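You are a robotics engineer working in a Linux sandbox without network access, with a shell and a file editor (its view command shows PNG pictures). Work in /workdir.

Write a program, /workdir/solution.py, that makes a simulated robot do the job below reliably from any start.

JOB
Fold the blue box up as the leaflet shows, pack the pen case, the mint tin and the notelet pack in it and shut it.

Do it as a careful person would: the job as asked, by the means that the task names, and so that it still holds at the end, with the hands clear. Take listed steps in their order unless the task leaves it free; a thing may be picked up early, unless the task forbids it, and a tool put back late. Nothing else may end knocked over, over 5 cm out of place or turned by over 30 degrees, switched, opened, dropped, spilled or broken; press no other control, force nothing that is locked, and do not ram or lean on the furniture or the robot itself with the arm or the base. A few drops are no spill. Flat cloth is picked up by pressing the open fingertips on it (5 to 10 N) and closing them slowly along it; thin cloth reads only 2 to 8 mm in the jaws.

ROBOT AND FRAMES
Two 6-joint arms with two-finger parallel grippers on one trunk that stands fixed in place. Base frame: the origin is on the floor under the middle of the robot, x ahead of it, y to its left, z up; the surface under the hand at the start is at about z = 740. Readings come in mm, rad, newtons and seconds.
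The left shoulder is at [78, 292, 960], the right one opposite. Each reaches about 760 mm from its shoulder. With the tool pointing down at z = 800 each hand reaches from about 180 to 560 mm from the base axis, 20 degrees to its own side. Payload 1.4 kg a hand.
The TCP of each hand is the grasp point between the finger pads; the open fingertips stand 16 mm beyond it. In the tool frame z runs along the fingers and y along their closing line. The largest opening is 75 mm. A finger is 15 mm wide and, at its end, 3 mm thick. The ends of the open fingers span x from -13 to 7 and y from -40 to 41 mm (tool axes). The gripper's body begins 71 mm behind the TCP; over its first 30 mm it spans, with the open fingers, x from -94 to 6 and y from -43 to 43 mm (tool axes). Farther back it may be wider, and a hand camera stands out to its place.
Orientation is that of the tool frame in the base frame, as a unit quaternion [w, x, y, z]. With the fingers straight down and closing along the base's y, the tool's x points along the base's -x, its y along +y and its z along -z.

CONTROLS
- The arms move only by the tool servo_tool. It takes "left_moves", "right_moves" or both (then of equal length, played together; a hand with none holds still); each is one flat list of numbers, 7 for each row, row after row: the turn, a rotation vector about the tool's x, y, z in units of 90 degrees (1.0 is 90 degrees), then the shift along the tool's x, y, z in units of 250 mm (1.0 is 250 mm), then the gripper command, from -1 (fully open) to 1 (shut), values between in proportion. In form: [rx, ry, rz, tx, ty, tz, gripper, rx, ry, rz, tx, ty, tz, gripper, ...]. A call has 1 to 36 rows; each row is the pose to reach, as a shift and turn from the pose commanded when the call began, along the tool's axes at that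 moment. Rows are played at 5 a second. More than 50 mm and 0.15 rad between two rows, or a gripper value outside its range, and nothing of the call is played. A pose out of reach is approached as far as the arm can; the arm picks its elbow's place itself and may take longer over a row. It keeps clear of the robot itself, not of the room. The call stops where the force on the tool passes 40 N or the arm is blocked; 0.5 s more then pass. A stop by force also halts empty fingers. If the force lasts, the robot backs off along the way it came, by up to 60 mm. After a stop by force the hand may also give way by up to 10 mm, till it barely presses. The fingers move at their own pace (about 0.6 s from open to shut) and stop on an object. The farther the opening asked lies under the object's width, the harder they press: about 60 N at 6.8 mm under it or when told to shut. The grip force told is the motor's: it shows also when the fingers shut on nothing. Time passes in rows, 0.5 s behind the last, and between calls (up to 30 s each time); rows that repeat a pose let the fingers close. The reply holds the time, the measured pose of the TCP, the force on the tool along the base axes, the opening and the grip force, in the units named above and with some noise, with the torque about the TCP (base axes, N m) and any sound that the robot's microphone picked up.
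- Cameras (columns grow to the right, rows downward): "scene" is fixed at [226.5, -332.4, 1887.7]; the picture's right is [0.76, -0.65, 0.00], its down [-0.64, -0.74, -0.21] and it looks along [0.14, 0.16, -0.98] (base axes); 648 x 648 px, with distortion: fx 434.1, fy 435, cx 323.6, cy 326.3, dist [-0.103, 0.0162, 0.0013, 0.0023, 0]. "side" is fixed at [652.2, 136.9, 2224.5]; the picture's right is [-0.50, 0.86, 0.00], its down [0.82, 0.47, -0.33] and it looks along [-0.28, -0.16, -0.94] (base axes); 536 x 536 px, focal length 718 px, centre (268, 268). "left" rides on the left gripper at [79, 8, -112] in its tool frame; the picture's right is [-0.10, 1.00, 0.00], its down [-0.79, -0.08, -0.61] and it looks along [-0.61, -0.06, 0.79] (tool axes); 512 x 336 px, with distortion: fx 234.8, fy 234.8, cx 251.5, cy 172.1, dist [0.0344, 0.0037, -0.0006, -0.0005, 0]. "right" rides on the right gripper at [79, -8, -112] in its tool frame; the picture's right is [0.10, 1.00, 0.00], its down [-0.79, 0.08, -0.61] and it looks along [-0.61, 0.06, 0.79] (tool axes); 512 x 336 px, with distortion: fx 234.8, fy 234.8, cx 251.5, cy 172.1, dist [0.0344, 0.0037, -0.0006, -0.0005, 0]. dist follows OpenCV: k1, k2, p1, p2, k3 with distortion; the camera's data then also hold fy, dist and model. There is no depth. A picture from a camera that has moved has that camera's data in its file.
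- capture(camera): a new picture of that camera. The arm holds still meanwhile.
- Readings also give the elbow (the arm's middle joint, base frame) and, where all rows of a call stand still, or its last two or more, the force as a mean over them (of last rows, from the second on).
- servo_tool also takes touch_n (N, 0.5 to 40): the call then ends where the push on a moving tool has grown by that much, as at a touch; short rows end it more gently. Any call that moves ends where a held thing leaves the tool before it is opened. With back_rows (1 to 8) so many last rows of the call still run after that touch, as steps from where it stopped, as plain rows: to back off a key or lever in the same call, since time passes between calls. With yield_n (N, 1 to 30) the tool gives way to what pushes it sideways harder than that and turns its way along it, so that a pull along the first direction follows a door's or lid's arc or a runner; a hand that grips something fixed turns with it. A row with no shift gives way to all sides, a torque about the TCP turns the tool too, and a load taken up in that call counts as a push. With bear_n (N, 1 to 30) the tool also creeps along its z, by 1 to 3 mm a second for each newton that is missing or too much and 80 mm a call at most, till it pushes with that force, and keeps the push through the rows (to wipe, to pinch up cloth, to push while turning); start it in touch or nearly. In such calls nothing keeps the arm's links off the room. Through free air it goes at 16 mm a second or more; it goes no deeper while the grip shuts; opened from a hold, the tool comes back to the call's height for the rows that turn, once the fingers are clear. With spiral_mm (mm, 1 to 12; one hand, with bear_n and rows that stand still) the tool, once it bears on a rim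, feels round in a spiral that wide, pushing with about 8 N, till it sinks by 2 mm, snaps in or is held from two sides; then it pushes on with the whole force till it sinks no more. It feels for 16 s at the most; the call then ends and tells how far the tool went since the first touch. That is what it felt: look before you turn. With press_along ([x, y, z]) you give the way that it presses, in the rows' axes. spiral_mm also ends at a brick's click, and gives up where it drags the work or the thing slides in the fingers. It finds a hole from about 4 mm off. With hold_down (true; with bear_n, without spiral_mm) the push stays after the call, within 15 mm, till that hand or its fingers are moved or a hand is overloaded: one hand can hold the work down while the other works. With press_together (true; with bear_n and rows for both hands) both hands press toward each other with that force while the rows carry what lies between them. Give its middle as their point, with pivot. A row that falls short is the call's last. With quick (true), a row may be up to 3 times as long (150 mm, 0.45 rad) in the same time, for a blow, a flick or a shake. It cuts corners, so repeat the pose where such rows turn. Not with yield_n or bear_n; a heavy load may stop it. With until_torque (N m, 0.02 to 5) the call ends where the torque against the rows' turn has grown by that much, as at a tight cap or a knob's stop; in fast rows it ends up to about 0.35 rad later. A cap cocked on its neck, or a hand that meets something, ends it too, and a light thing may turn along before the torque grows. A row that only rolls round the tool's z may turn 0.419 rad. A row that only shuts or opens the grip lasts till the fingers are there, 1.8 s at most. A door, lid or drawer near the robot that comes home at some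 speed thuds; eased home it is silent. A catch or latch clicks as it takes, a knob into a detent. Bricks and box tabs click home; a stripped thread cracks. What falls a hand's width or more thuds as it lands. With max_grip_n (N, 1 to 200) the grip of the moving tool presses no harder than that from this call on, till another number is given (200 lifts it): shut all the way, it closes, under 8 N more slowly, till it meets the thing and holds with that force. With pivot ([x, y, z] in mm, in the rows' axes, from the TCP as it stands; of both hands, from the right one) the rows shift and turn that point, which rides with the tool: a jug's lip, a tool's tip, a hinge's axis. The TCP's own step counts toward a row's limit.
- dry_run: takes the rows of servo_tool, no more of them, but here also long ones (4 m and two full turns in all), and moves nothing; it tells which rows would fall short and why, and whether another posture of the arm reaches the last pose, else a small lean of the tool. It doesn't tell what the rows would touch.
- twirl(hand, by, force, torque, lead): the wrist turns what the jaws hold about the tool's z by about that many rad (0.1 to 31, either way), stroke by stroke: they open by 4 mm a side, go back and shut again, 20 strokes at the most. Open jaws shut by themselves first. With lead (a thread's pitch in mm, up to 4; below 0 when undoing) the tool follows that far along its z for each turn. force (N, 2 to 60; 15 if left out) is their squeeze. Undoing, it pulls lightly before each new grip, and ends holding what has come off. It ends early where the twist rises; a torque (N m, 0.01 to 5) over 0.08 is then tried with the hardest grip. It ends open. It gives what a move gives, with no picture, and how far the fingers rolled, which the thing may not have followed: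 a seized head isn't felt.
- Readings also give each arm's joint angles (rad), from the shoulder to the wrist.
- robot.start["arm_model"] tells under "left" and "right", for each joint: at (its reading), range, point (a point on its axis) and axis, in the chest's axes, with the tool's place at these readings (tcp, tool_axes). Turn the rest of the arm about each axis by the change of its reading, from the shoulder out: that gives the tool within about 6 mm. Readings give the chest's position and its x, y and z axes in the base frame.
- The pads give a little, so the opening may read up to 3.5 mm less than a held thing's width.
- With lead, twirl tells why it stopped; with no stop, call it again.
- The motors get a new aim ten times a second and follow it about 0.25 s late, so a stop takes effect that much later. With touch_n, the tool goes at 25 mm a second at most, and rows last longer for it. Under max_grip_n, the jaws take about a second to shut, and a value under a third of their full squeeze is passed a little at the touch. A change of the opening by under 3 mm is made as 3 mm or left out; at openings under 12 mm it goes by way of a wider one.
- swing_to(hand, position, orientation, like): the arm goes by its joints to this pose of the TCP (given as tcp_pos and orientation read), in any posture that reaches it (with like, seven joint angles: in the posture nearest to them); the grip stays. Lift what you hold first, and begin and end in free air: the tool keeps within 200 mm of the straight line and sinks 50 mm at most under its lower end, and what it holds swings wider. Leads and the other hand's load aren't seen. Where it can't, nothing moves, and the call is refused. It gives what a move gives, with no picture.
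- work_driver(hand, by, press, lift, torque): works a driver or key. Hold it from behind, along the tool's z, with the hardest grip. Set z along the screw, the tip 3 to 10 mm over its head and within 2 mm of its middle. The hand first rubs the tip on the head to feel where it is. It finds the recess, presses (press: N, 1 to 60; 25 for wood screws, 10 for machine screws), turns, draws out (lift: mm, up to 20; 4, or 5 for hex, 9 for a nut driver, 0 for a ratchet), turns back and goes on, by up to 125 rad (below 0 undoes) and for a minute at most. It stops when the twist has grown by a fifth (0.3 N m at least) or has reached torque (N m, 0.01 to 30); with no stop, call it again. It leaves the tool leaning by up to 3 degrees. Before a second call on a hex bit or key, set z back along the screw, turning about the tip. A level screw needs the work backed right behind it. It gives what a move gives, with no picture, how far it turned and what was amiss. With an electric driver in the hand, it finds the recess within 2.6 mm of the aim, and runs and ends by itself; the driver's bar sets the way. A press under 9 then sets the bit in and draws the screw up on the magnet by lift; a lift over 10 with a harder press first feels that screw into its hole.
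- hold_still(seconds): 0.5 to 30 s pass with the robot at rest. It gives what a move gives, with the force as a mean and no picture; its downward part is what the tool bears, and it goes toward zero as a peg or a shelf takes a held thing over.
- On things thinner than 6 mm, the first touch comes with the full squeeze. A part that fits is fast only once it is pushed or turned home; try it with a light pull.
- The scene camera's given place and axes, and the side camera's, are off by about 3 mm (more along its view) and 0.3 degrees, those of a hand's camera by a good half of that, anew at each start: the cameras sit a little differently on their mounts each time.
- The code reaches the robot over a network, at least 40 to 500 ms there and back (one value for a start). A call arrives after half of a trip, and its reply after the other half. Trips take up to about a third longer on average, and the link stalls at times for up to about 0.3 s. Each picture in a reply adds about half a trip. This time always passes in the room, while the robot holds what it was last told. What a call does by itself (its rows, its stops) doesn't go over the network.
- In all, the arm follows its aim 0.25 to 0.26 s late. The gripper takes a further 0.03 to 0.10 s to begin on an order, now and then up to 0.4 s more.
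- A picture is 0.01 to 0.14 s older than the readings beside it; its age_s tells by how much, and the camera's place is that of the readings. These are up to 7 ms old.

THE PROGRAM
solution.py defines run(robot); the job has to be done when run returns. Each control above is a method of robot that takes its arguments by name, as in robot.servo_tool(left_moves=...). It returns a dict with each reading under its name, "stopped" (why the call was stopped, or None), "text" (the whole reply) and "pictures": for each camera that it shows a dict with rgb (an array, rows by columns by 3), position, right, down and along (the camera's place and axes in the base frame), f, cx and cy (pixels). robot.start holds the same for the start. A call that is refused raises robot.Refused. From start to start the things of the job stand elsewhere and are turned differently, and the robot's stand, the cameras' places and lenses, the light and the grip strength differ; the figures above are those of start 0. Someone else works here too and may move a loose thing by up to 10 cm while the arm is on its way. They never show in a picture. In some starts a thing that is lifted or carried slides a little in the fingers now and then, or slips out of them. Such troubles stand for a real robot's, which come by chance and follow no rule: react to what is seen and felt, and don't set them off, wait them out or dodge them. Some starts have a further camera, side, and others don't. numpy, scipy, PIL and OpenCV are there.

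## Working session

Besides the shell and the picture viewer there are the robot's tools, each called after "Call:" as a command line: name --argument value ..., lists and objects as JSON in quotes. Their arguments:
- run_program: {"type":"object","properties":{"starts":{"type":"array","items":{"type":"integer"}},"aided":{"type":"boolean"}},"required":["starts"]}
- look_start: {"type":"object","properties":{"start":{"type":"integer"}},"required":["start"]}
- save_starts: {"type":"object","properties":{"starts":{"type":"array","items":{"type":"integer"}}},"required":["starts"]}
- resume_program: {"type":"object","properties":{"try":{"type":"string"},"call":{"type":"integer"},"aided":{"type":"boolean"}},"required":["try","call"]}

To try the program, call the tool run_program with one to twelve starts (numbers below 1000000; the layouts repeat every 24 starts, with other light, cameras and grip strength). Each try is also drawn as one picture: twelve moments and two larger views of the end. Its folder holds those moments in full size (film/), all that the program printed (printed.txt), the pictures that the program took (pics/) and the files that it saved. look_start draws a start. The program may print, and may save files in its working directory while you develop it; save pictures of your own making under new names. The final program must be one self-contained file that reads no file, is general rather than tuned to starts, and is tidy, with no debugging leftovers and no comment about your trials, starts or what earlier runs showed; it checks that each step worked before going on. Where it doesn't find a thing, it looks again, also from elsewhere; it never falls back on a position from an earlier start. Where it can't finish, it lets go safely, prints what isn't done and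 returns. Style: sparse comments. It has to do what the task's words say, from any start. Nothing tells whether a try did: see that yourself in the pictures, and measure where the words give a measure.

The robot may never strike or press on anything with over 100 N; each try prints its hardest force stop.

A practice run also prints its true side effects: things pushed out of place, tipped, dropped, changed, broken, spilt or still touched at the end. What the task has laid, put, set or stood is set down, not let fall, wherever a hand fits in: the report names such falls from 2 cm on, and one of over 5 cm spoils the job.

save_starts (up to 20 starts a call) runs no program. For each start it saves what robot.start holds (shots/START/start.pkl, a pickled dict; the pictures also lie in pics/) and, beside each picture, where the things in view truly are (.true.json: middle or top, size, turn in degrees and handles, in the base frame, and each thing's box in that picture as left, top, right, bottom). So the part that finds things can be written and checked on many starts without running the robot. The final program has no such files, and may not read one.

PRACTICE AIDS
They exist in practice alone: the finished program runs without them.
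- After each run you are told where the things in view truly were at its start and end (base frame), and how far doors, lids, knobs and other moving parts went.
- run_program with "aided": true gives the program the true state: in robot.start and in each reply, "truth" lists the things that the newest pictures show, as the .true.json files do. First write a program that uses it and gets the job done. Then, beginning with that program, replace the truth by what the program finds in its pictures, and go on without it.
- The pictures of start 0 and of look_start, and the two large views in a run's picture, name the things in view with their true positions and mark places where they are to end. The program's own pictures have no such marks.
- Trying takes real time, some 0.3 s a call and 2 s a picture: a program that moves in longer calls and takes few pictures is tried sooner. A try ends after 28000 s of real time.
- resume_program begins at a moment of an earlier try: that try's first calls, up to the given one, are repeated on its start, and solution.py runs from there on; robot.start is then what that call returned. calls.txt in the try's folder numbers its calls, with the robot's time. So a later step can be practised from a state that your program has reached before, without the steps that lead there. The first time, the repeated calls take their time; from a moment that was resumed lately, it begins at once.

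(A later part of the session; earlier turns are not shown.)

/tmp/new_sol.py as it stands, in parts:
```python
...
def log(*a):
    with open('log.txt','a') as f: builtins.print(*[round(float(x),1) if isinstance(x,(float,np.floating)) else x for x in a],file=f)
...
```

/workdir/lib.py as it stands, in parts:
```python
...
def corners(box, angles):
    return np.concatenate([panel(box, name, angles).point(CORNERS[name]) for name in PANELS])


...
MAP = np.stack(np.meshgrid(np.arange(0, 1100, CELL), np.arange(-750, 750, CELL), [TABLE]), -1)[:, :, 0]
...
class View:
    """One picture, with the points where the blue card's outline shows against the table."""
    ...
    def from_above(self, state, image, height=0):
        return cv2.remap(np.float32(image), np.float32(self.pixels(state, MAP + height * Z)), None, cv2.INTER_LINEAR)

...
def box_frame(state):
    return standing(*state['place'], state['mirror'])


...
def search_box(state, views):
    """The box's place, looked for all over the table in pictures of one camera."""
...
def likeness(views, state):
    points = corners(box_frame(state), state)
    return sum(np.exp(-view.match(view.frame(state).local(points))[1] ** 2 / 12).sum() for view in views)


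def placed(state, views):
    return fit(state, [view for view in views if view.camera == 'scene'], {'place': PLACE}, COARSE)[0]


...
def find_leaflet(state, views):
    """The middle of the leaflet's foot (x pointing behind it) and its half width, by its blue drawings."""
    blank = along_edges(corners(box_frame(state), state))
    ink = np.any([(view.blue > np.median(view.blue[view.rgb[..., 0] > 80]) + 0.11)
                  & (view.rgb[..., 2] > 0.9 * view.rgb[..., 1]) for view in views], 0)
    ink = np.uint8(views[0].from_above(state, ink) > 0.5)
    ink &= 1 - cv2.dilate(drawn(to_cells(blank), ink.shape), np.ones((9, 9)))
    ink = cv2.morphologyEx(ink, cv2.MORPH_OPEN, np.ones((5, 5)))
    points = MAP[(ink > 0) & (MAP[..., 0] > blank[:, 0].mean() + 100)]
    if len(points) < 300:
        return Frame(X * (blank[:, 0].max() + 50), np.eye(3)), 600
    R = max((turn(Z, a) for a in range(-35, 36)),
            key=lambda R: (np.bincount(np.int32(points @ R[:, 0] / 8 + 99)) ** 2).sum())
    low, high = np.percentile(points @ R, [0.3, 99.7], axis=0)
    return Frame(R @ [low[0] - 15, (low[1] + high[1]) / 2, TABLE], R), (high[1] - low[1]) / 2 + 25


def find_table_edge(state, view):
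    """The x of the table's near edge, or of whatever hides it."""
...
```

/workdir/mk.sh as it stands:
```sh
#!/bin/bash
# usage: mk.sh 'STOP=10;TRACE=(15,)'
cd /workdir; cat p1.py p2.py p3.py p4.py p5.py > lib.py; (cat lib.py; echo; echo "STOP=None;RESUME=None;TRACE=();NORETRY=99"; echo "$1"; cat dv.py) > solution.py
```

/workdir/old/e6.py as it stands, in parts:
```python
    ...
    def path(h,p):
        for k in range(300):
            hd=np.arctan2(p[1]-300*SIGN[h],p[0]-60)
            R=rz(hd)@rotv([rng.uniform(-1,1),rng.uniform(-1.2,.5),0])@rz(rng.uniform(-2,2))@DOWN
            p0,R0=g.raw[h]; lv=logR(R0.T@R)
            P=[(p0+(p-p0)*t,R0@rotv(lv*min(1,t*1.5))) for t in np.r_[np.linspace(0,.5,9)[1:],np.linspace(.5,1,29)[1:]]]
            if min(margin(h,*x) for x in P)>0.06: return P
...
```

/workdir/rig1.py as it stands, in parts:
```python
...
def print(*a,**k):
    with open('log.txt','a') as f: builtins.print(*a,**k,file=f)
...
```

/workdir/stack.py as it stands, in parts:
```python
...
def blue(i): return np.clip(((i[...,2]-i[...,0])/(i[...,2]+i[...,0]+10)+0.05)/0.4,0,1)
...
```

View /workdir/runs/073_start140/film.png

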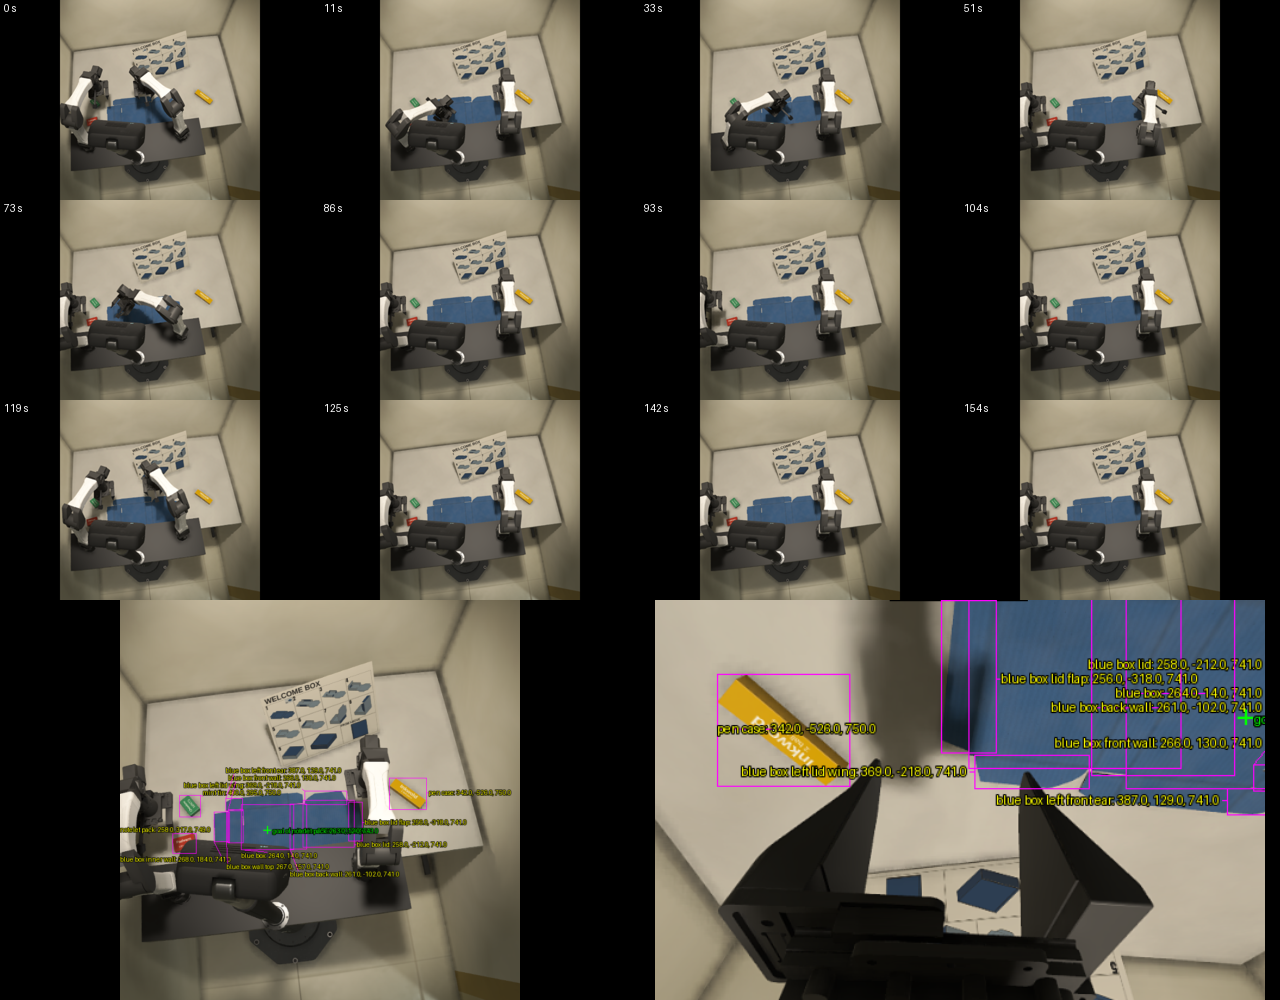

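```bash
cd /workdir && cat > lf.py <<'E'
import glob,os,json,sys,pickle,numpy as np,cv2,re
from multiprocessing import Pool
import lib as L
def load(d):
    P=sorted(glob.glob(d+'/pics/*_scene.png'),key=lambda p:int(os.path.basename(p).split('_')[0]))
    P=[p for p in P if 0<int(os.path.basename(p).split('_')[0])<7][:2]
    out=[]
    for p in P:
        c=json.load(open(p[:-4]+'.json')); c.setdefault('f',c.get('fx')); c['rgb']=cv2.imread(p)[...,::-1].copy(); out.append(L.View('scene',c))
    return out
def state_of(views):
    st={'mirror':1,'place':np.array([400.,0,180])}
    return L.placed({**st,'place':L.search_box(st,views)},views)
def one(d):
    v=load(d)
    if len(v)<2: return None
    st=state_of(v)
    return d,st,L.likeness(v,st)
if __name__=='__main__':
    D={}
    for d in sorted(glob.glob('runs/0[5-9]*_start*')):
        if os.path.exists(d+'/pics/004_scene.png') and os.path.exists(d+'/pics/002_scene.png') and 'RESUME=("' not in open(d+'/solution.py').read(): D[int(d.split('start')[1])]=d
    R=[r for r in Pool(4).map(one,D.values()) if r]
    pickle.dump(R,open('lf.pkl','wb'))
    by={}
    for d,st,lk in R:
        n=int(d.split('start')[1]); v=load(d); F,w=L.find_leaflet(st,v)
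        by.setdefault(n%24,[]).append('%d:(%.0f,%.0f a%.0f w%.0f e%.0f)'%(n,*F.origin[:2],np.degrees(np.arctan2(F.R[1,0],F.R[0,0])),w,L.find_table_edge(st,v[1])))
    for k in sorted(by): print(k,*by[k])
E
OMP_NUM_THREADS=1 python3 lf.py
```

```text
0 0:(646,-44 a15 w247 e158) 24:(661,-102 a16 w228 e165) 48:(657,-109 a15 w235 e158) 120:(654,-80 a16 w241 e165)
1 1:(664,-89 a5 w244 e220) 25:(666,-118 a6 w253 e215) 49:(663,-87 a5 w248 e212) 121:(667,-70 a5 w248 e218)
2 2:(630,26 a4 w230 e172) 26:(629,64 a3 w249 e178) 50:(623,75 a3 w251 e208) 122:(624,70 a3 w249 e185)
3 3:(712,3 a4 w251 e210) 27:(723,-30 a4 w249 e218) 123:(717,-3 a5 w253 e215) 147:(727,-61 a4 w247 e220)
4 4:(682,-12 a0 w278 e218) 28:(662,18 a-2 w248 e215) 52:(687,-3 a-2 w276 e220) 124:(680,-1 a0 w771 e215)
5 5:(717,-14 a4 w250 e268) 101:(709,-1 a4 w233 e268) 125:(712,74 a4 w254 e268)
6 6:(594,-88 a-15 w247 e158) 30:(625,-62 a-16 w259 e190) 54:(577,-145 a-15 w247 e155) 126:(622,-55 a-16 w256 e180)
7 7:(634,1 a5 w245 e165) 103:(639,1 a4 w252 e168) 127:(657,-69 a4 w278 e192)
8 8:(549,-30 a8 w233 e165) 32:(552,-49 a8 w246 e162) 56:(554,-21 a8 w248 e172) 128:(534,1 a9 w253 e155)
9 9:(691,-67 a-15 w245 e258) 33:(708,-49 a-16 w254 e260) 57:(695,-61 a-16 w250 e255) 129:(706,-46 a-16 w252 e262)
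10 10:(580,-122 a3 w263 e182) 34:(574,-109 a3 w248 e180) 58:(574,-107 a2 w249 e190) 106:(576,-102 a3 w245 e202) 130:(570,-149 a3 w269 e185)
11 11:(713,-34 a2 w246 e208) 107:(720,-131 a0 w251 e215) 131:(720,-105 a1 w219 e225)
12 12:(830,164 a11 w250 e310) 36:(832,170 a12 w249 e318) 60:(838,119 a12 w238 e312) 108:(816,202 a12 w255 e308) 132:(821,199 a12 w255 e312)
13 13:(636,-245 a-10 w245 e220) 109:(634,-215 a-10 w242 e212) 133:(629,-222 a-10 w243 e208)
14 14:(666,36 a2 w249 e212) 110:(654,40 a3 w242 e212) 134:(668,79 a2 w241 e218)
15 15:(808,155 a-9 w249 e318) 39:(802,178 a-9 w246 e308) 63:(806,153 a-9 w249 e315) 111:(798,124 a-9 w238 e308) 135:(806,133 a-9 w240 e315)
16 16:(718,-64 a5 w241 e265) 40:(721,-110 a5 w249 e262) 112:(712,-93 a5 w237 e260) 136:(717,-108 a5 w225 e268)
17 17:(701,168 a2 w254 e212) 113:(695,149 a2 w252 e208) 137:(704,181 a2 w257 e215)
18 18:(626,-47 a8 w255 e178) 114:(606,12 a8 w241 e165) 138:(607,-22 a8 w222 e160)
19 19:(562,-110 a-5 w249 e178) 43:(538,-99 a-4 w226 e152) 67:(561,-77 a-5 w240 e185) 139:(556,-108 a-5 w249 e170)
20 20:(567,-281 a14 w238 e190) 44:(551,-298 a15 w220 e155) 68:(596,-366 a15 w301 e195) 92:(564,-268 a14 w227 e170) 140:(330,-79 a14 w512 e98)
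21 21:(630,-139 a11 w249 e212) 117:(636,-168 a12 w252 e212) 141:(619,-165 a12 w237 e205)
22 22:(562,-14 a-5 w256 e170) 46:(559,73 a-4 w250 e165) 118:(564,66 a-5 w241 e188) 142:(562,73 a-5 w248 e165)
23 23:(646,-106 a-18 w279 e208) 119:(633,-124 a-18 w231 e215) 143:(660,-108 a-19 w278 e218)
```

```bash
cd /workdir && cat > lf2.py <<'E'
import pickle,numpy as np,cv2,lib as L
from lf import load
R={int(d.split('start')[1]):(d,st) for d,st,_ in pickle.load(open('lf.pkl','rb'))}
T=[]
for n in (140,124,68):
    d,st=R[n]; V=load(d); row=[]
    for view in V:
        med=np.median(view.blue[view.rgb[...,0]>80])
        ink=(view.blue>med+0.11)&(view.rgb[...,2]>0.9*view.rgb[...,1])
        im=np.uint8(view.rgb)[...,::-1].copy(); im[ink]=(255,0,255); im[ink&view.card]=(0,255,0)
        print(n,'median',round(float(med),3))
        row.append(cv2.resize(im,(400,400),interpolation=cv2.INTER_AREA))
    T.append(np.vstack(row))
cv2.imwrite('v/ink.png',np.hstack(T))
E
python3 lf2.py
```

```text
140 median -0.122
140 median -0.121
124 median -0.155
124 median -0.154
68 median -0.056
68 median -0.054
```

View /workdir/v/ink.png

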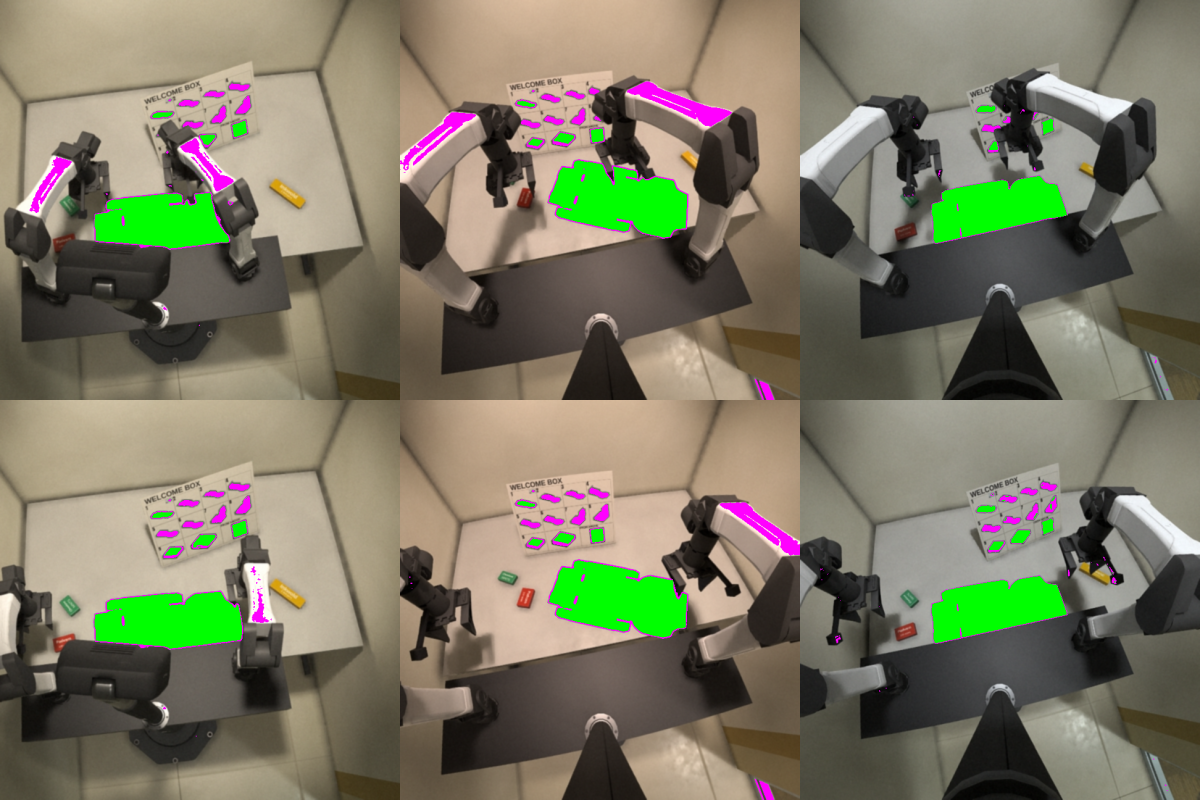

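```bash
cd /workdir && cat > lf3.py <<'E'
import pickle,numpy as np,cv2,lib as L
from lf import load
out=[];reds=[]
for d,st,_ in pickle.load(open('lf.pkl','rb')):
    n=int(d.split('start')[1]); V=load(d); view=V[1]
    grey=np.log(view.from_above(st,view.rgb[...,0])+10)[abs(L.MAP[:,0,1])<450]
    x,step=L.MAP[0,2:-2,0],grey[:,4:]-grey[:,:-4]
    mid=L.corners(L.box_frame(st),st)[:,0].mean()
    sh=((step>0.1)&(grey[:,:-4]>2.4)).mean(0); ok=(x<mid-50)&(x>100); e=L.find_table_edge(st,view)
    e2=max(e,x[ok][sh[ok].argmax()])
    out.append((round(float(sh[ok].max()),2),n,int(x[ok][sh[ok].argmax()]),round(float(sh[ok&(x>e2+30)].max(initial=0)),2)))
    med=np.median(view.blue[view.rgb[...,0]>80])
    ink=(view.blue>med+0.11)&(view.rgb[...,2]>0.9*view.rgb[...,1])&~view.card
    ink=cv2.erode(np.uint8(ink),np.ones((3,3)))>0
    reds.append((int(np.percentile(view.rgb[...,0][ink],99)) if ink.any() else 0,n))
print('weakest edges (share,start,x,next clutter)',sorted(out)[:10]); print('strongest clutter',sorted(out,key=lambda r:-r[3])[:8]); print('ink red p99',sorted(reds)[::-1][:14])
E
python3 lf3.py
```

```text
weakest edges (share,start,x,next clutter) [(0.23, 140, 120, 0.18), (0.4, 68, 192, 0.0), (0.48, 20, 190, 0.0), (0.52, 16, 170, 0.16), (0.52, 112, 255, 0.11), (0.65, 39, 160, 0.23), (0.67, 111, 155, 0.25), (0.69, 48, 130, 0.21), (0.69, 135, 167, 0.23), (0.69, 141, 127, 0.1)]
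strongest clutter [(0.77, 7, 157, 0.3), (0.83, 103, 162, 0.29), (0.7, 11, 205, 0.28), (0.78, 13, 212, 0.28), (0.87, 133, 200, 0.28), (0.85, 109, 210, 0.27), (1.0, 127, 185, 0.27), (0.92, 24, 155, 0.26)]
ink red p99 [(254, 140), (254, 124), (200, 27), (199, 142), (199, 56), (191, 126), (172, 147), (168, 139), (163, 4), (161, 118), (159, 111), (156, 50), (152, 112), (151, 106)]
```

```bash
cd /workdir && python3 - <<'E'
s=open('p2.py').read()
old="""                  & (view.rgb[..., 2] > 0.9 * view.rgb[..., 1]) for view in views], 0)
"""
new="""                  & (view.rgb[..., 2] > 0.9 * view.rgb[..., 1]) & (view.rgb[..., 0] < 215) for view in views], 0)
"""
assert s.count(old)==1
open('p2.py','w').write(s.replace(old,new))
E
cat p1.py p2.py p3.py p4.py p5.py > lib.py; awk 'length>120' lib.py
cat > lf4.py <<'E'
import pickle,runpy,numpy as np,lib as L
from lf import load
O=runpy.run_path('bak/v6/lib.py'); sh=[]; N=0
for d,st,_ in pickle.load(open('lf.pkl','rb')):
    n=int(d.split('start')[1]); v=load(d); (F,w),(G,u)=L.find_leaflet(st,v),O['find_leaflet'](st,v); N+=1
    if abs(w-u)>3 or abs(F.origin-G.origin).max()>3: print(n,G.origin[:2].round(),round(u),'->',F.origin[:2].round(),round(w))
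    e=L.find_table_edge(st,v[1])
    if e>240:
        grey=np.log(v[1].from_above(st,v[1].rgb[...,0])+10)[abs(L.MAP[:,0,1])<450]; x,step=L.MAP[0,2:-2,0],grey[:,4:]-grey[:,:-4]
        sh.append((round(float(((step>0.1)&(grey[:,:-4]>2.4)).mean(0)[abs(x-e)<20].max()),2),n))
print(N,'tries checked; share at far table edges',sorted(sh)[:8])
E
python3 lf4.py
```

```text
124 [680.  -1.] 771 -> [675. -18.] 275
140 [330. -79.] 512 -> [ 566. -303.] 244
91 tries checked; share at far table edges [(0.43, 132), (0.44, 39), (0.44, 108), (0.45, 16), (0.46, 111), (0.49, 12), (0.5, 15), (0.5, 36)]
```

```bash
cd /workdir && ./mk.sh '' && cp lib.py solution.py && mkdir -p bak/v7 && cp p?.py lib.py dv.py bak/v7/ && diff bak/v6/lib.py solution.py
```

```text
466c466
<                   & (view.rgb[..., 2] > 0.9 * view.rgb[..., 1]) for view in views], 0)
---
>                   & (view.rgb[..., 2] > 0.9 * view.rgb[..., 1]) & (view.rgb[..., 0] < 215) for view in views], 0)
```

Call:
run_program --starts '[140,164,148,162,158,156,161,167,154,151,163,160]'

```text
start 140: the program ran to its end; ended at 1046 s after 500 calls; force stops 2, the hardest at 40 N; side effects: none; picture: runs/074_start140/film.png
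truly, at the start (base frame, mm): blue box middle [264.0, 14.0, 741.0], turned 179.0 degrees; pen case middle [342.0, -526.0, 750.0], turned -137.0 degrees; blue box inside top [263.0, 12.0, 743.0], turned 179.0 degrees; mint tin middle [400.0, 295.0, 750.0], turned 35.0 degrees; notelet pack middle [258.0, 317.0, 749.0], turned -81.0 degrees; blue box back wall middle [261.0, -102.0, 741.0], turned to -0.0 degrees (shut 90.0, open 0.0); blue box left back ear middle [381.0, -104.0, 741.0], turned to 0.0 degrees (shut 90.0, open 0.0); blue box left front ear middle [387.0, 129.0, 741.0], turned to -0.0 degrees (shut 90.0, open 0.0); blue box inner wall middle [268.0, 184.0, 741.0], turned to 0.0 degrees (shut 90.0, open 0.0); blue box wall top middle [267.0, 157.0, 741.0], turned to -0.0 degrees (shut 90.0, open 0.0); blue box front wall middle [266.0, 130.0, 741.0], turned to -0.0 degrees (shut 90.0, open 0.0); blue box left side middle [384.0, 11.0, 741.0], turned to 0.0 degrees (shut 90.0, open 0.0); blue box lid middle [258.0, -212.0, 741.0], turned to 0.0 degrees (shut 90.0, open 0.0); blue box left lid wing middle [369.0, -218.0, 741.0], turned to 0.0 degrees (shut 90.0, open 0.0); blue box right back ear middle [140.0, -98.0, 741.0], turned to 0.0 degrees (shut 90.0, open 0.0); blue box right front ear middle [146.0, 134.0, 741.0], turned to -0.0 degrees (shut 90.0, open 0.0)
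truly, at the end (base frame, mm): blue box middle [388.0, 108.0, 741.0], turned -180.0 degrees; pen case middle [387.0, 62.0, 753.0], turned -1.0 degrees; blue box inside top [388.0, 107.0, 743.0], turned -180.0 degrees; mint tin middle [429.0, 137.0, 753.0], turned 90.0 degrees; notelet pack middle [344.0, 133.0, 752.0], turned -90.0 degrees; blue box right front ear middle [321.0, 197.0, 766.0], turned to 89.6 degrees (shut 90.0, open 0.0); blue box wall top middle [388.0, 197.0, 790.0], turned to 86.0 degrees (shut 90.0, open 0.0); blue box front wall middle [388.0, 200.0, 766.0], turned to 89.4 degrees (shut 90.0, open 0.0); blue box inner wall middle [388.0, 193.0, 766.0], turned to 93.1 degrees (shut 90.0, open 0.0); blue box lid flap middle [388.0, 189.0, 764.0], turned to 85.3 degrees (shut 90.0, open 0.0); blue box right side middle [291.0, 108.0, 766.0], turned to 89.6 degrees (shut 90.0, open 0.0); blue box right lid wing middle [296.0, 104.0, 768.0], turned to 88.6 degrees (shut 90.0, open 0.0); blue box left front ear middle [455.0, 197.0, 766.0], turned to 89.6 degrees (shut 90.0, open 0.0); blue box lid middle [388.0, 101.0, 787.0], turned to 94.4 degrees (shut 90.0, open 0.0); blue box right back ear middle [319.0, 20.0, 766.0], turned to 89.4 degrees (shut 90.0, open 0.0); blue box left lid wing middle [480.0, 104.0, 768.0], turned to 89.4 degrees (shut 90.0, open 0.0)
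truly, parts that move: blue box back wall turns from 90 (shut) to 0 (open) degrees: -0 at the start, -2 to 90.5 on the way, 87.5 at the end; blue box left back ear turns from 90 (shut) to 0 (open) degrees: 0 at the start, -23.6 to 149 on the way, 89.4 at the end; blue box left front ear turns from 90 (shut) to 0 (open) degrees: -0 at the start, -23.2 to 149.1 on the way, 89.6 at the end; blue box inner wall turns from 90 (shut) to 0 (open) degrees: 0 at the start, -0.1 to 109.2 on the way, 93.1 at the end; blue box wall top turns from 90 (shut) to 0 (open) degrees: -0 at the start, -0 to 98.4 on the way, 86 at the end; blue box front wall turns from 90 (shut) to 0 (open) degrees: -0 at the start, -0.1 to 90.6 on the way, 89.4 at the end; blue box left side turns from 90 (shut) to 0 (open) degrees: 0 at the start, 0 to 146 on the way, 89.1 at the end; blue box lid turns from 90 (shut) to 0 (open) degrees: 0 at the start, -0.8 to 94.4 on the way, 94.4 at the end

start 164: the program ran to its end; ended at 415 s after 266 calls; force stops 5, the hardest at 40 N; side effects: none; picture: runs/074_start164/film.png
truly, at the start (base frame, mm): blue box middle [264.0, 14.0, 741.0], turned 179.0 degrees; pen case middle [342.0, -526.0, 750.0], turned -137.0 degrees; blue box inside top [263.0, 12.0, 743.0], turned 179.0 degrees; mint tin middle [400.0, 295.0, 750.0], turned 35.0 degrees; notelet pack middle [258.0, 317.0, 749.0], turned -81.0 degrees; blue box back wall middle [261.0, -102.0, 741.0], turned to -0.0 degrees (shut 90.0, open 0.0); blue box left back ear middle [381.0, -104.0, 741.0], turned to 0.0 degrees (shut 90.0, open 0.0); blue box inner wall middle [268.0, 184.0, 741.0], turned to 0.0 degrees (shut 90.0, open 0.0); blue box left front ear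 middle [387.0, 129.0, 741.0], turned to -0.0 degrees (shut 90.0, open 0.0); blue box wall top middle [267.0, 157.0, 741.0], turned to -0.0 degrees (shut 90.0, open 0.0); blue box front wall middle [266.0, 130.0, 741.0], turned to -0.0 degrees (shut 90.0, open 0.0); blue box lid middle [258.0, -212.0, 741.0], turned to 0.0 degrees (shut 90.0, open 0.0); blue box left lid wing middle [369.0, -218.0, 741.0], turned to 0.0 degrees (shut 90.0, open 0.0); blue box left side middle [384.0, 11.0, 741.0], turned to 0.0 degrees (shut 90.0, open 0.0); blue box right side middle [143.0, 17.0, 741.0], turned to 0.0 degrees (shut 90.0, open 0.0); blue box lid flap middle [256.0, -318.0, 741.0], turned to 0.0 degrees (shut 90.0, open 0.0)
truly, at the end (base frame, mm): blue box middle [370.0, -5.0, 741.0], turned 171.0 degrees; pen case middle [342.0, -526.0, 750.0], turned -137.0 degrees; blue box inside top [370.0, -6.0, 743.0], turned 171.0 degrees; mint tin middle [400.0, 295.0, 750.0], turned 35.0 degrees; notelet pack middle [258.0, 317.0, 749.0], turned -81.0 degrees; blue box lid flap middle [319.0, -333.0, 742.0], turned to 0.0 degrees (shut 90.0, open 0.0); blue box right lid wing middle [225.0, -214.0, 742.0], turned to 0.2 degrees (shut 90.0, open 0.0); blue box lid middle [335.0, -228.0, 742.0], turned to -0.0 degrees (shut 90.0, open 0.0); blue box right front ear middle [274.0, 129.0, 756.0], turned to 0.2 degrees (shut 90.0, open 0.0); blue box right back ear middle [238.0, -101.0, 756.0], turned to 0.4 degrees (shut 90.0, open 0.0); blue box left lid wing middle [444.0, -248.0, 742.0], turned to 0.1 degrees (shut 90.0, open 0.0); blue box inner wall middle [396.0, 163.0, 742.0], turned to 0.0 degrees (shut 90.0, open 0.0); blue box back wall middle [352.0, -119.0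, 742.0], turned to 0.0 degrees (shut 90.0, open 0.0); blue box wall top middle [392.0, 137.0, 742.0], turned to -0.0 degrees (shut 90.0, open 0.0); blue box front wall middle [388.0, 110.0, 742.0], turned to 0.4 degrees (shut 90.0, open 0.0); blue box left back ear middle [455.0, -134.0, 765.0], turned to -11.4 degrees (shut 90.0, open 0.0)
truly, parts that move: blue box back wall turns from 90 (shut) to 0 (open) degrees: -0 at the start, -0.1 to 0.2 on the way, 0 at the end; blue box left back ear turns from 90 (shut) to 0 (open) degrees: 0 at the start, -25.9 to 0.1 on the way, -11.4 at the end; blue box inner wall turns from 90 (shut) to 0 (open) degrees: 0 at the start, 0 to 0 on the way, 0 at the end; blue box left front ear turns from 90 (shut) to 0 (open) degrees: -0 at the start, -25.5 to -0 on the way, -10.9 at the end; blue box wall top turns from 90 (shut) to 0 (open) degrees: -0 at the start, -0 to -0 on the way, -0 at the end; blue box front wall turns from 90 (shut) to 0 (open) degrees: -0 at the start, -0 to 0.7 on the way, 0.4 at the end; blue box lid turns from 90 (shut) to 0 (open) degrees: 0 at the start, -0.1 to 0 on the way, -0 at the end; blue box left lid wing turns from 90 (shut) to 0 (open) degrees: 0 at the start, 0 to 0.1 on the way, 0.1 at the end
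Could not fold the other side up: the box does not look as it should. Not done: fold the other side up, fold an ear in, fold an ear in, fold an ear in, fold an ear in, lift the front wall, fold the front wall up, fold the inner wall down, lock the front wall, fold the back wall up, fold a wing in, fold a wing in, fold the flap in, pack the pen case, pack the mint tin, pack the notelet pack, check the contents, shut the lid, take the hands away

start 148: the program ran to its end; ended at 1013 s after 539 calls; force stops 0; side effects: none; picture: runs/074_start148/film.png
truly, at the start (base frame, mm): blue box middle [423.0, -95.0, 741.0], turned 155.0 degrees; pen case middle [474.0, -534.0, 750.0], turned -158.0 degrees; blue box inside top [423.0, -97.0, 743.0], turned 155.0 degrees; mint tin middle [572.0, 274.0, 750.0], turned -122.0 degrees; notelet pack middle [457.0, 200.0, 749.0], turned 160.0 degrees; blue box back wall middle [374.0, -200.0, 741.0], turned to -0.0 degrees (shut 90.0, open 0.0); blue box lid middle [327.0, -300.0, 741.0], turned to 0.0 degrees (shut 90.0, open 0.0); blue box right back ear middle [265.0, -149.0, 741.0], turned to 0.0 degrees (shut 90.0, open 0.0); blue box right lid wing middle [226.0, -256.0, 741.0], turned to 0.0 degrees (shut 90.0, open 0.0); blue box left lid wing middle [426.0, -350.0, 741.0], turned to 0.0 degrees (shut 90.0, open 0.0); blue box left back ear middle [483.0, -251.0, 741.0], turned to 0.0 degrees (shut 90.0, open 0.0); blue box lid flap middle [282.0, -396.0, 741.0], turned to 0.0 degrees (shut 90.0, open 0.0); blue box right side middle [314.0, -44.0, 741.0], turned to 0.0 degrees (shut 90.0, open 0.0); blue box left side middle [533.0, -147.0, 741.0], turned to 0.0 degrees (shut 90.0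, open 0.0); blue box front wall middle [472.0, 9.0, 741.0], turned to -0.0 degrees (shut 90.0, open 0.0); blue box right front ear middle [364.0, 62.0, 741.0], turned to -0.0 degrees (shut 90.0, open 0.0)
truly, at the end (base frame, mm): blue box middle [402.0, 124.0, 741.0], turned -178.0 degrees; pen case middle [406.0, 81.0, 753.0], turned -179.0 degrees; blue box inside top [402.0, 122.0, 743.0], turned -178.0 degrees; mint tin middle [440.0, 148.0, 753.0], turned 92.0 degrees; notelet pack middle [356.0, 144.0, 752.0], turned 92.0 degrees; blue box right front ear middle [331.0, 209.0, 766.0], turned to 89.6 degrees (shut 90.0, open 0.0); blue box wall top middle [399.0, 212.0, 790.0], turned to 85.6 degrees (shut 90.0, open 0.0); blue box front wall middle [399.0, 215.0, 766.0], turned to 89.4 degrees (shut 90.0, open 0.0); blue box inner wall middle [399.0, 208.0, 766.0], turned to 93.6 degrees (shut 90.0, open 0.0); blue box lid flap middle [399.0, 204.0, 763.0], turned to 85.0 degrees (shut 90.0, open 0.0); blue box right side middle [305.0, 120.0, 766.0], turned to 89.6 degrees (shut 90.0, open 0.0); blue box right lid wing middle [310.0, 115.0, 767.0], turned to 87.8 degrees (shut 90.0, open 0.0); blue box left front ear middle [466.0, 214.0, 766.0], turned to 89.6 degrees (shut 90.0, open 0.0); blue box lid middle [402.0, 116.0, 786.0], turned to 94.7 degrees (shut 90.0, open 0.0); blue box right back ear middle [336.0, 32.0, 766.0], turned to 89.4 degrees (shut 90.0, open 0.0); blue box left lid wing middle [494.0, 122.0, 767.0], turned to 89.1 degrees (shut 90.0, open 0.0)
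truly, parts that move: blue box back wall turns from 90 (shut) to 0 (open) degrees: -0 at the start, -1.9 to 90.5 on the way, 87.5 at the end; blue box lid turns from 90 (shut) to 0 (open) degrees: 0 at the start, -0.9 to 94.7 on the way, 94.7 at the end; blue box right back ear turns from 90 (shut) to 0 (open) degrees: 0 at the start, -15.2 to 149 on the way, 89.4 at the end; blue box right lid wing turns from 90 (shut) to 0 (open) degrees: 0 at the start, 0 to 147.8 on the way, 87.8 at the end; blue box left lid wing turns from 90 (shut) to 0 (open) degrees: 0 at the start, 0 to 150.3 on the way, 89.1 at the end; blue box left back ear turns from 90 (shut) to 0 (open) degrees: 0 at the start, -24.1 to 146.8 on the way, 89.4 at the end; blue box lid flap turns from 90 (shut) to 0 (open) degrees: 0 at the start, -13.7 to 133 on the way, 85 at the end; blue box right side turns from 90 (shut) to 0 (open) degrees: 0 at the start, 0 to 143.1 on the way, 89.6 at the end

start 162: the program ran to its end; ended at 854 s after 517 calls; force stops 0; side effects: none; picture: runs/074_start162/film.png
truly, at the start (base frame, mm): blue box middle [369.0, -93.0, 741.0], turned -143.0 degrees; pen case middle [395.0, -486.0, 750.0], turned -167.0 degrees; blue box inside top [370.0, -94.0, 743.0], turned -143.0 degrees; mint tin middle [533.0, 162.0, 750.0], turned 63.0 degrees; notelet pack middle [486.0, 274.0, 749.0], turned -108.0 degrees; blue box inner wall middle [267.0, 43.0, 741.0], turned to 0.0 degrees (shut 90.0, open 0.0); blue box right side middle [273.0, -165.0, 741.0], turned to 0.0 degrees (shut 90.0, open 0.0); blue box wall top middle [283.0, 22.0, 741.0], turned to -0.0 degrees (shut 90.0, open 0.0); blue box front wall middle [300.0, 0.0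, 741.0], turned to -0.0 degrees (shut 90.0, open 0.0); blue box right back ear middle [342.0, -257.0, 741.0], turned to 0.0 degrees (shut 90.0, open 0.0); blue box right front ear middle [202.0, -71.0, 741.0], turned to -0.0 degrees (shut 90.0, open 0.0); blue box left front ear middle [395.0, 74.0, 741.0], turned to -0.0 degrees (shut 90.0, open 0.0); blue box back wall middle [439.0, -185.0, 741.0], turned to -0.0 degrees (shut 90.0, open 0.0); blue box left side middle [466.0, -20.0, 741.0], turned to 0.0 degrees (shut 90.0, open 0.0); blue box right lid wing middle [418.0, -343.0, 741.0], turned to 0.0 degrees (shut 90.0, open 0.0); blue box lid middle [505.0, -274.0, 741.0], turned to 0.0 degrees (shut 90.0, open 0.0)
truly, at the end (base frame, mm): blue box middle [391.0, 114.0, 741.0], turned -178.0 degrees; pen case middle [395.0, 71.0, 753.0], turned -179.0 degrees; blue box inside top [391.0, 112.0, 743.0], turned -178.0 degrees; mint tin middle [431.0, 142.0, 753.0], turned -87.0 degrees; notelet pack middle [348.0, 134.0, 752.0], turned -88.0 degrees; blue box right front ear middle [320.0, 199.0, 766.0], turned to 89.6 degrees (shut 90.0, open 0.0); blue box wall top middle [388.0, 202.0, 790.0], turned to 84.9 degrees (shut 90.0, open 0.0); blue box front wall middle [388.0, 205.0, 766.0], turned to 89.4 degrees (shut 90.0, open 0.0); blue box inner wall middle [388.0, 198.0, 767.0], turned to 94.2 degrees (shut 90.0, open 0.0); blue box lid flap middle [388.0, 194.0, 763.0], turned to 85.1 degrees (shut 90.0, open 0.0); blue box right side middle [294.0, 110.0, 766.0], turned to 89.6 degrees (shut 90.0, open 0.0); blue box right lid wing middle [299.0, 106.0, 767.0], turned to 88.0 degrees (shut 90.0, open 0.0); blue box left front ear middle [455.0,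 205.0, 766.0], turned to 89.6 degrees (shut 90.0, open 0.0); blue box lid middle [391.0, 107.0, 786.0], turned to 94.7 degrees (shut 90.0, open 0.0); blue box right back ear middle [325.0, 23.0, 766.0], turned to 89.4 degrees (shut 90.0, open 0.0); blue box left lid wing middle [483.0, 112.0, 767.0], turned to 89.6 degrees (shut 90.0, open 0.0)
truly, parts that move: blue box inner wall turns from 90 (shut) to 0 (open) degrees: 0 at the start, 0 to 110.3 on the way, 94.2 at the end; blue box right side turns from 90 (shut) to 0 (open) degrees: 0 at the start, 0 to 143.1 on the way, 89.6 at the end; blue box wall top turns from 90 (shut) to 0 (open) degrees: -0 at the start, -0.1 to 98.1 on the way, 84.9 at the end; blue box front wall turns from 90 (shut) to 0 (open) degrees: -0 at the start, -0.6 to 90.5 on the way, 89.4 at the end; blue box right back ear turns from 90 (shut) to 0 (open) degrees: 0 at the start, -15.1 to 150.7 on the way, 89.4 at the end; blue box right front ear turns from 90 (shut) to 0 (open) degrees: -0 at the start, -14.8 to 149.4 on the way, 89.6 at the end; blue box left front ear turns from 90 (shut) to 0 (open) degrees: -0 at the start, -23.1 to 149.7 on the way, 89.6 at the end; blue box back wall turns from 90 (shut) to 0 (open) degrees: -0 at the start, -1.9 to 90.5 on the way, 87.5 at the end

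start 158: the program ran to its end; ended at 976 s after 533 calls; force stops 0; side effects: none; picture: runs/074_start158/film.png
truly, at the start (base frame, mm): blue box middle [409.0, 78.0, 741.0], turned -173.0 degrees; pen case middle [553.0, -381.0, 750.0], turned 26.0 degrees; blue box inside top [410.0, 77.0, 743.0], turned -173.0 degrees; mint tin middle [667.0, 364.0, 750.0], turned 72.0 degrees; notelet pack middle [354.0, 324.0, 749.0], turned 27.0 degrees; blue box right back ear middle [303.0, -50.0, 741.0], turned to 0.0 degrees (shut 90.0, open 0.0); blue box right lid wing middle [326.0, -162.0, 741.0], turned to 0.0 degrees (shut 90.0, open 0.0); blue box back wall middle [423.0, -37.0, 741.0], turned to -0.0 degrees (shut 90.0, open 0.0); blue box lid middle [436.0, -146.0, 741.0], turned to 0.0 degrees (shut 90.0, open 0.0); blue box right side middle [290.0, 65.0, 741.0], turned to 0.0 degrees (shut 90.0, open 0.0); blue box lid flap middle [448.0, -252.0, 741.0], turned to 0.0 degrees (shut 90.0, open 0.0); blue box left back ear middle [542.0, -22.0, 741.0], turned to 0.0 degrees (shut 90.0, open 0.0); blue box left lid wing middle [546.0, -137.0, 741.0], turned to 0.0 degrees (shut 90.0, open 0.0); blue box left side middle [529.0, 92.0, 741.0], turned to 0.0 degrees (shut 90.0, open 0.0); blue box right front ear middle [276.0, 181.0, 741.0], turned to -0.0 degrees (shut 90.0, open 0.0); blue box front wall middle [396.0, 193.0, 741.0], turned to -0.0 degrees (shut 90.0, open 0.0)
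truly, at the end (base frame, mm): blue box middle [392.0, 122.0, 741.0], turned -179.0 degrees; pen case middle [395.0, 79.0, 753.0], turned 2.0 degrees; blue box inside top [392.0, 121.0, 743.0], turned -179.0 degrees; mint tin middle [431.0, 152.0, 753.0], turned -89.0 degrees; notelet pack middle [349.0, 145.0, 752.0], turned -88.0 degrees; blue box right front ear middle [323.0, 210.0, 766.0], turned to 89.6 degrees (shut 90.0, open 0.0); blue box wall top middle [391.0, 211.0, 790.0], turned to 85.0 degrees (shut 90.0, open 0.0); blue box front wall middle [391.0, 214.0, 766.0], turned to 89.4 degrees (shut 90.0, open 0.0); blue box inner wall middle [391.0, 207.0, 767.0], turned to 94.1 degrees (shut 90.0, open 0.0); blue box lid flap middle [391.0, 203.0, 764.0], turned to 85.9 degrees (shut 90.0, open 0.0); blue box right side middle [295.0, 121.0, 766.0], turned to 89.5 degrees (shut 90.0, open 0.0); blue box right lid wing middle [299.0, 117.0, 768.0], turned to 88.6 degrees (shut 90.0, open 0.0); blue box left front ear middle [458.0, 212.0, 766.0], turned to 89.6 degrees (shut 90.0, open 0.0); blue box lid middle [392.0, 116.0, 787.0], turned to 93.9 degrees (shut 90.0, open 0.0); blue box right back ear middle [323.0, 33.0, 766.0], turned to 89.4 degrees (shut 90.0, open 0.0); blue box left lid wing middle [484.0, 119.0, 768.0], turned to 88.9 degrees (shut 90.0, open 0.0)
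truly, parts that move: blue box right back ear turns from 90 (shut) to 0 (open) degrees: 0 at the start, -15.9 to 149.7 on the way, 89.4 at the end; blue box right lid wing turns from 90 (shut) to 0 (open) degrees: 0 at the start, 0 to 149.5 on the way, 88.6 at the end; blue box back wall turns from 90 (shut) to 0 (open) degrees: -0 at the start, -2 to 90.5 on the way, 88 at the end; blue box lid turns from 90 (shut) to 0 (open) degrees: 0 at the start, -0.4 to 93.9 on the way, 93.9 at the end; blue box right side turns from 90 (shut) to 0 (open) degrees: 0 at the start, 0 to 143.2 on the way, 89.5 at the end; blue box lid flap turns from 90 (shut) to 0 (open) degrees: 0 at the start, -10.1 to 133.2 on the way, 85.9 at the end; blue box left back ear turns from 90 (shut) to 0 (open) degrees: 0 at the start, -24.5 to 148.9 on the way, 89.4 at the end; blue box left lid wing turns from 90 (shut) to 0 (open) degrees: 0 at the start, 0 to 149.9 on the way, 88.9 at the end

start 156: the program ran to its end; ended at 902 s after 538 calls; force stops 1, the hardest at 40 N; side effects: none; picture: runs/074_start156/film.png
truly, at the start (base frame, mm): blue box middle [480.0, 158.0, 741.0], turned 151.0 degrees; pen case middle [509.0, -360.0, 750.0], turned -5.0 degrees; blue box inside top [479.0, 156.0, 743.0], turned 151.0 degrees; mint tin middle [693.0, 402.0, 750.0], turned 58.0 degrees; notelet pack middle [436.0, 451.0, 749.0], turned -62.0 degrees; blue box right lid wing middle [272.0, 11.0, 741.0], turned to 0.0 degrees (shut 90.0, open 0.0); blue box lid middle [370.0, -40.0, 741.0], turned to -0.0 degrees (shut 90.0, open 0.0); blue box lid flap middle [319.0, -133.0, 741.0], turned to 0.0 degrees (shut 90.0, open 0.0); blue box right side middle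 [375.0, 216.0, 741.0], turned to 0.0 degrees (shut 90.0, open 0.0); blue box right back ear middle [319.0, 116.0, 741.0], turned to 0.0 degrees (shut 90.0, open 0.0); blue box back wall middle [424.0, 57.0, 741.0], turned to -0.0 degrees (shut 90.0, open 0.0); blue box right front ear middle [432.0, 319.0, 741.0], turned to -0.0 degrees (shut 90.0, open 0.0); blue box left lid wing middle [466.0, -96.0, 741.0], turned to 0.0 degrees (shut 90.0, open 0.0); blue box left back ear middle [530.0, -1.0, 741.0], turned to 0.0 degrees (shut 90.0, open 0.0); blue box front wall middle [536.0, 259.0, 741.0], turned to -0.0 degrees (shut 90.0, open 0.0); blue box wall top middle [549.0, 283.0, 741.0], turned to -0.0 degrees (shut 90.0, open 0.0)
truly, at the end (base frame, mm): blue box middle [402.0, 119.0, 741.0], turned -178.0 degrees; pen case middle [409.0, 73.0, 753.0], turned 1.0 degrees; blue box inside top [402.0, 117.0, 743.0], turned -178.0 degrees; mint tin middle [443.0, 138.0, 753.0], turned -88.0 degrees; notelet pack middle [356.0, 141.0, 752.0], turned -88.0 degrees; blue box right front ear middle [332.0, 205.0, 766.0], turned to 89.6 degrees (shut 90.0, open 0.0); blue box wall top middle [399.0, 207.0, 790.0], turned to 85.5 degrees (shut 90.0, open 0.0); blue box front wall middle [399.0, 211.0, 766.0], turned to 89.4 degrees (shut 90.0, open 0.0); blue box inner wall middle [399.0, 203.0, 766.0], turned to 93.6 degrees (shut 90.0, open 0.0); blue box lid flap middle [399.0, 199.0, 764.0], turned to 85.2 degrees (shut 90.0, open 0.0); blue box right side middle [305.0, 116.0, 766.0], turned to 89.6 degrees (shut 90.0, open 0.0); blue box right lid wing middle [310.0, 111.0, 768.0], turned to 88.3 degrees (shut 90.0, open 0.0); blue box left front ear middle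 [466.0, 209.0, 766.0], turned to 89.6 degrees (shut 90.0, open 0.0); blue box lid middle [402.0, 112.0, 786.0], turned to 94.5 degrees (shut 90.0, open 0.0); blue box right back ear middle [335.0, 28.0, 766.0], turned to 89.4 degrees (shut 90.0, open 0.0); blue box left lid wing middle [494.0, 117.0, 768.0], turned to 89.5 degrees (shut 90.0, open 0.0)
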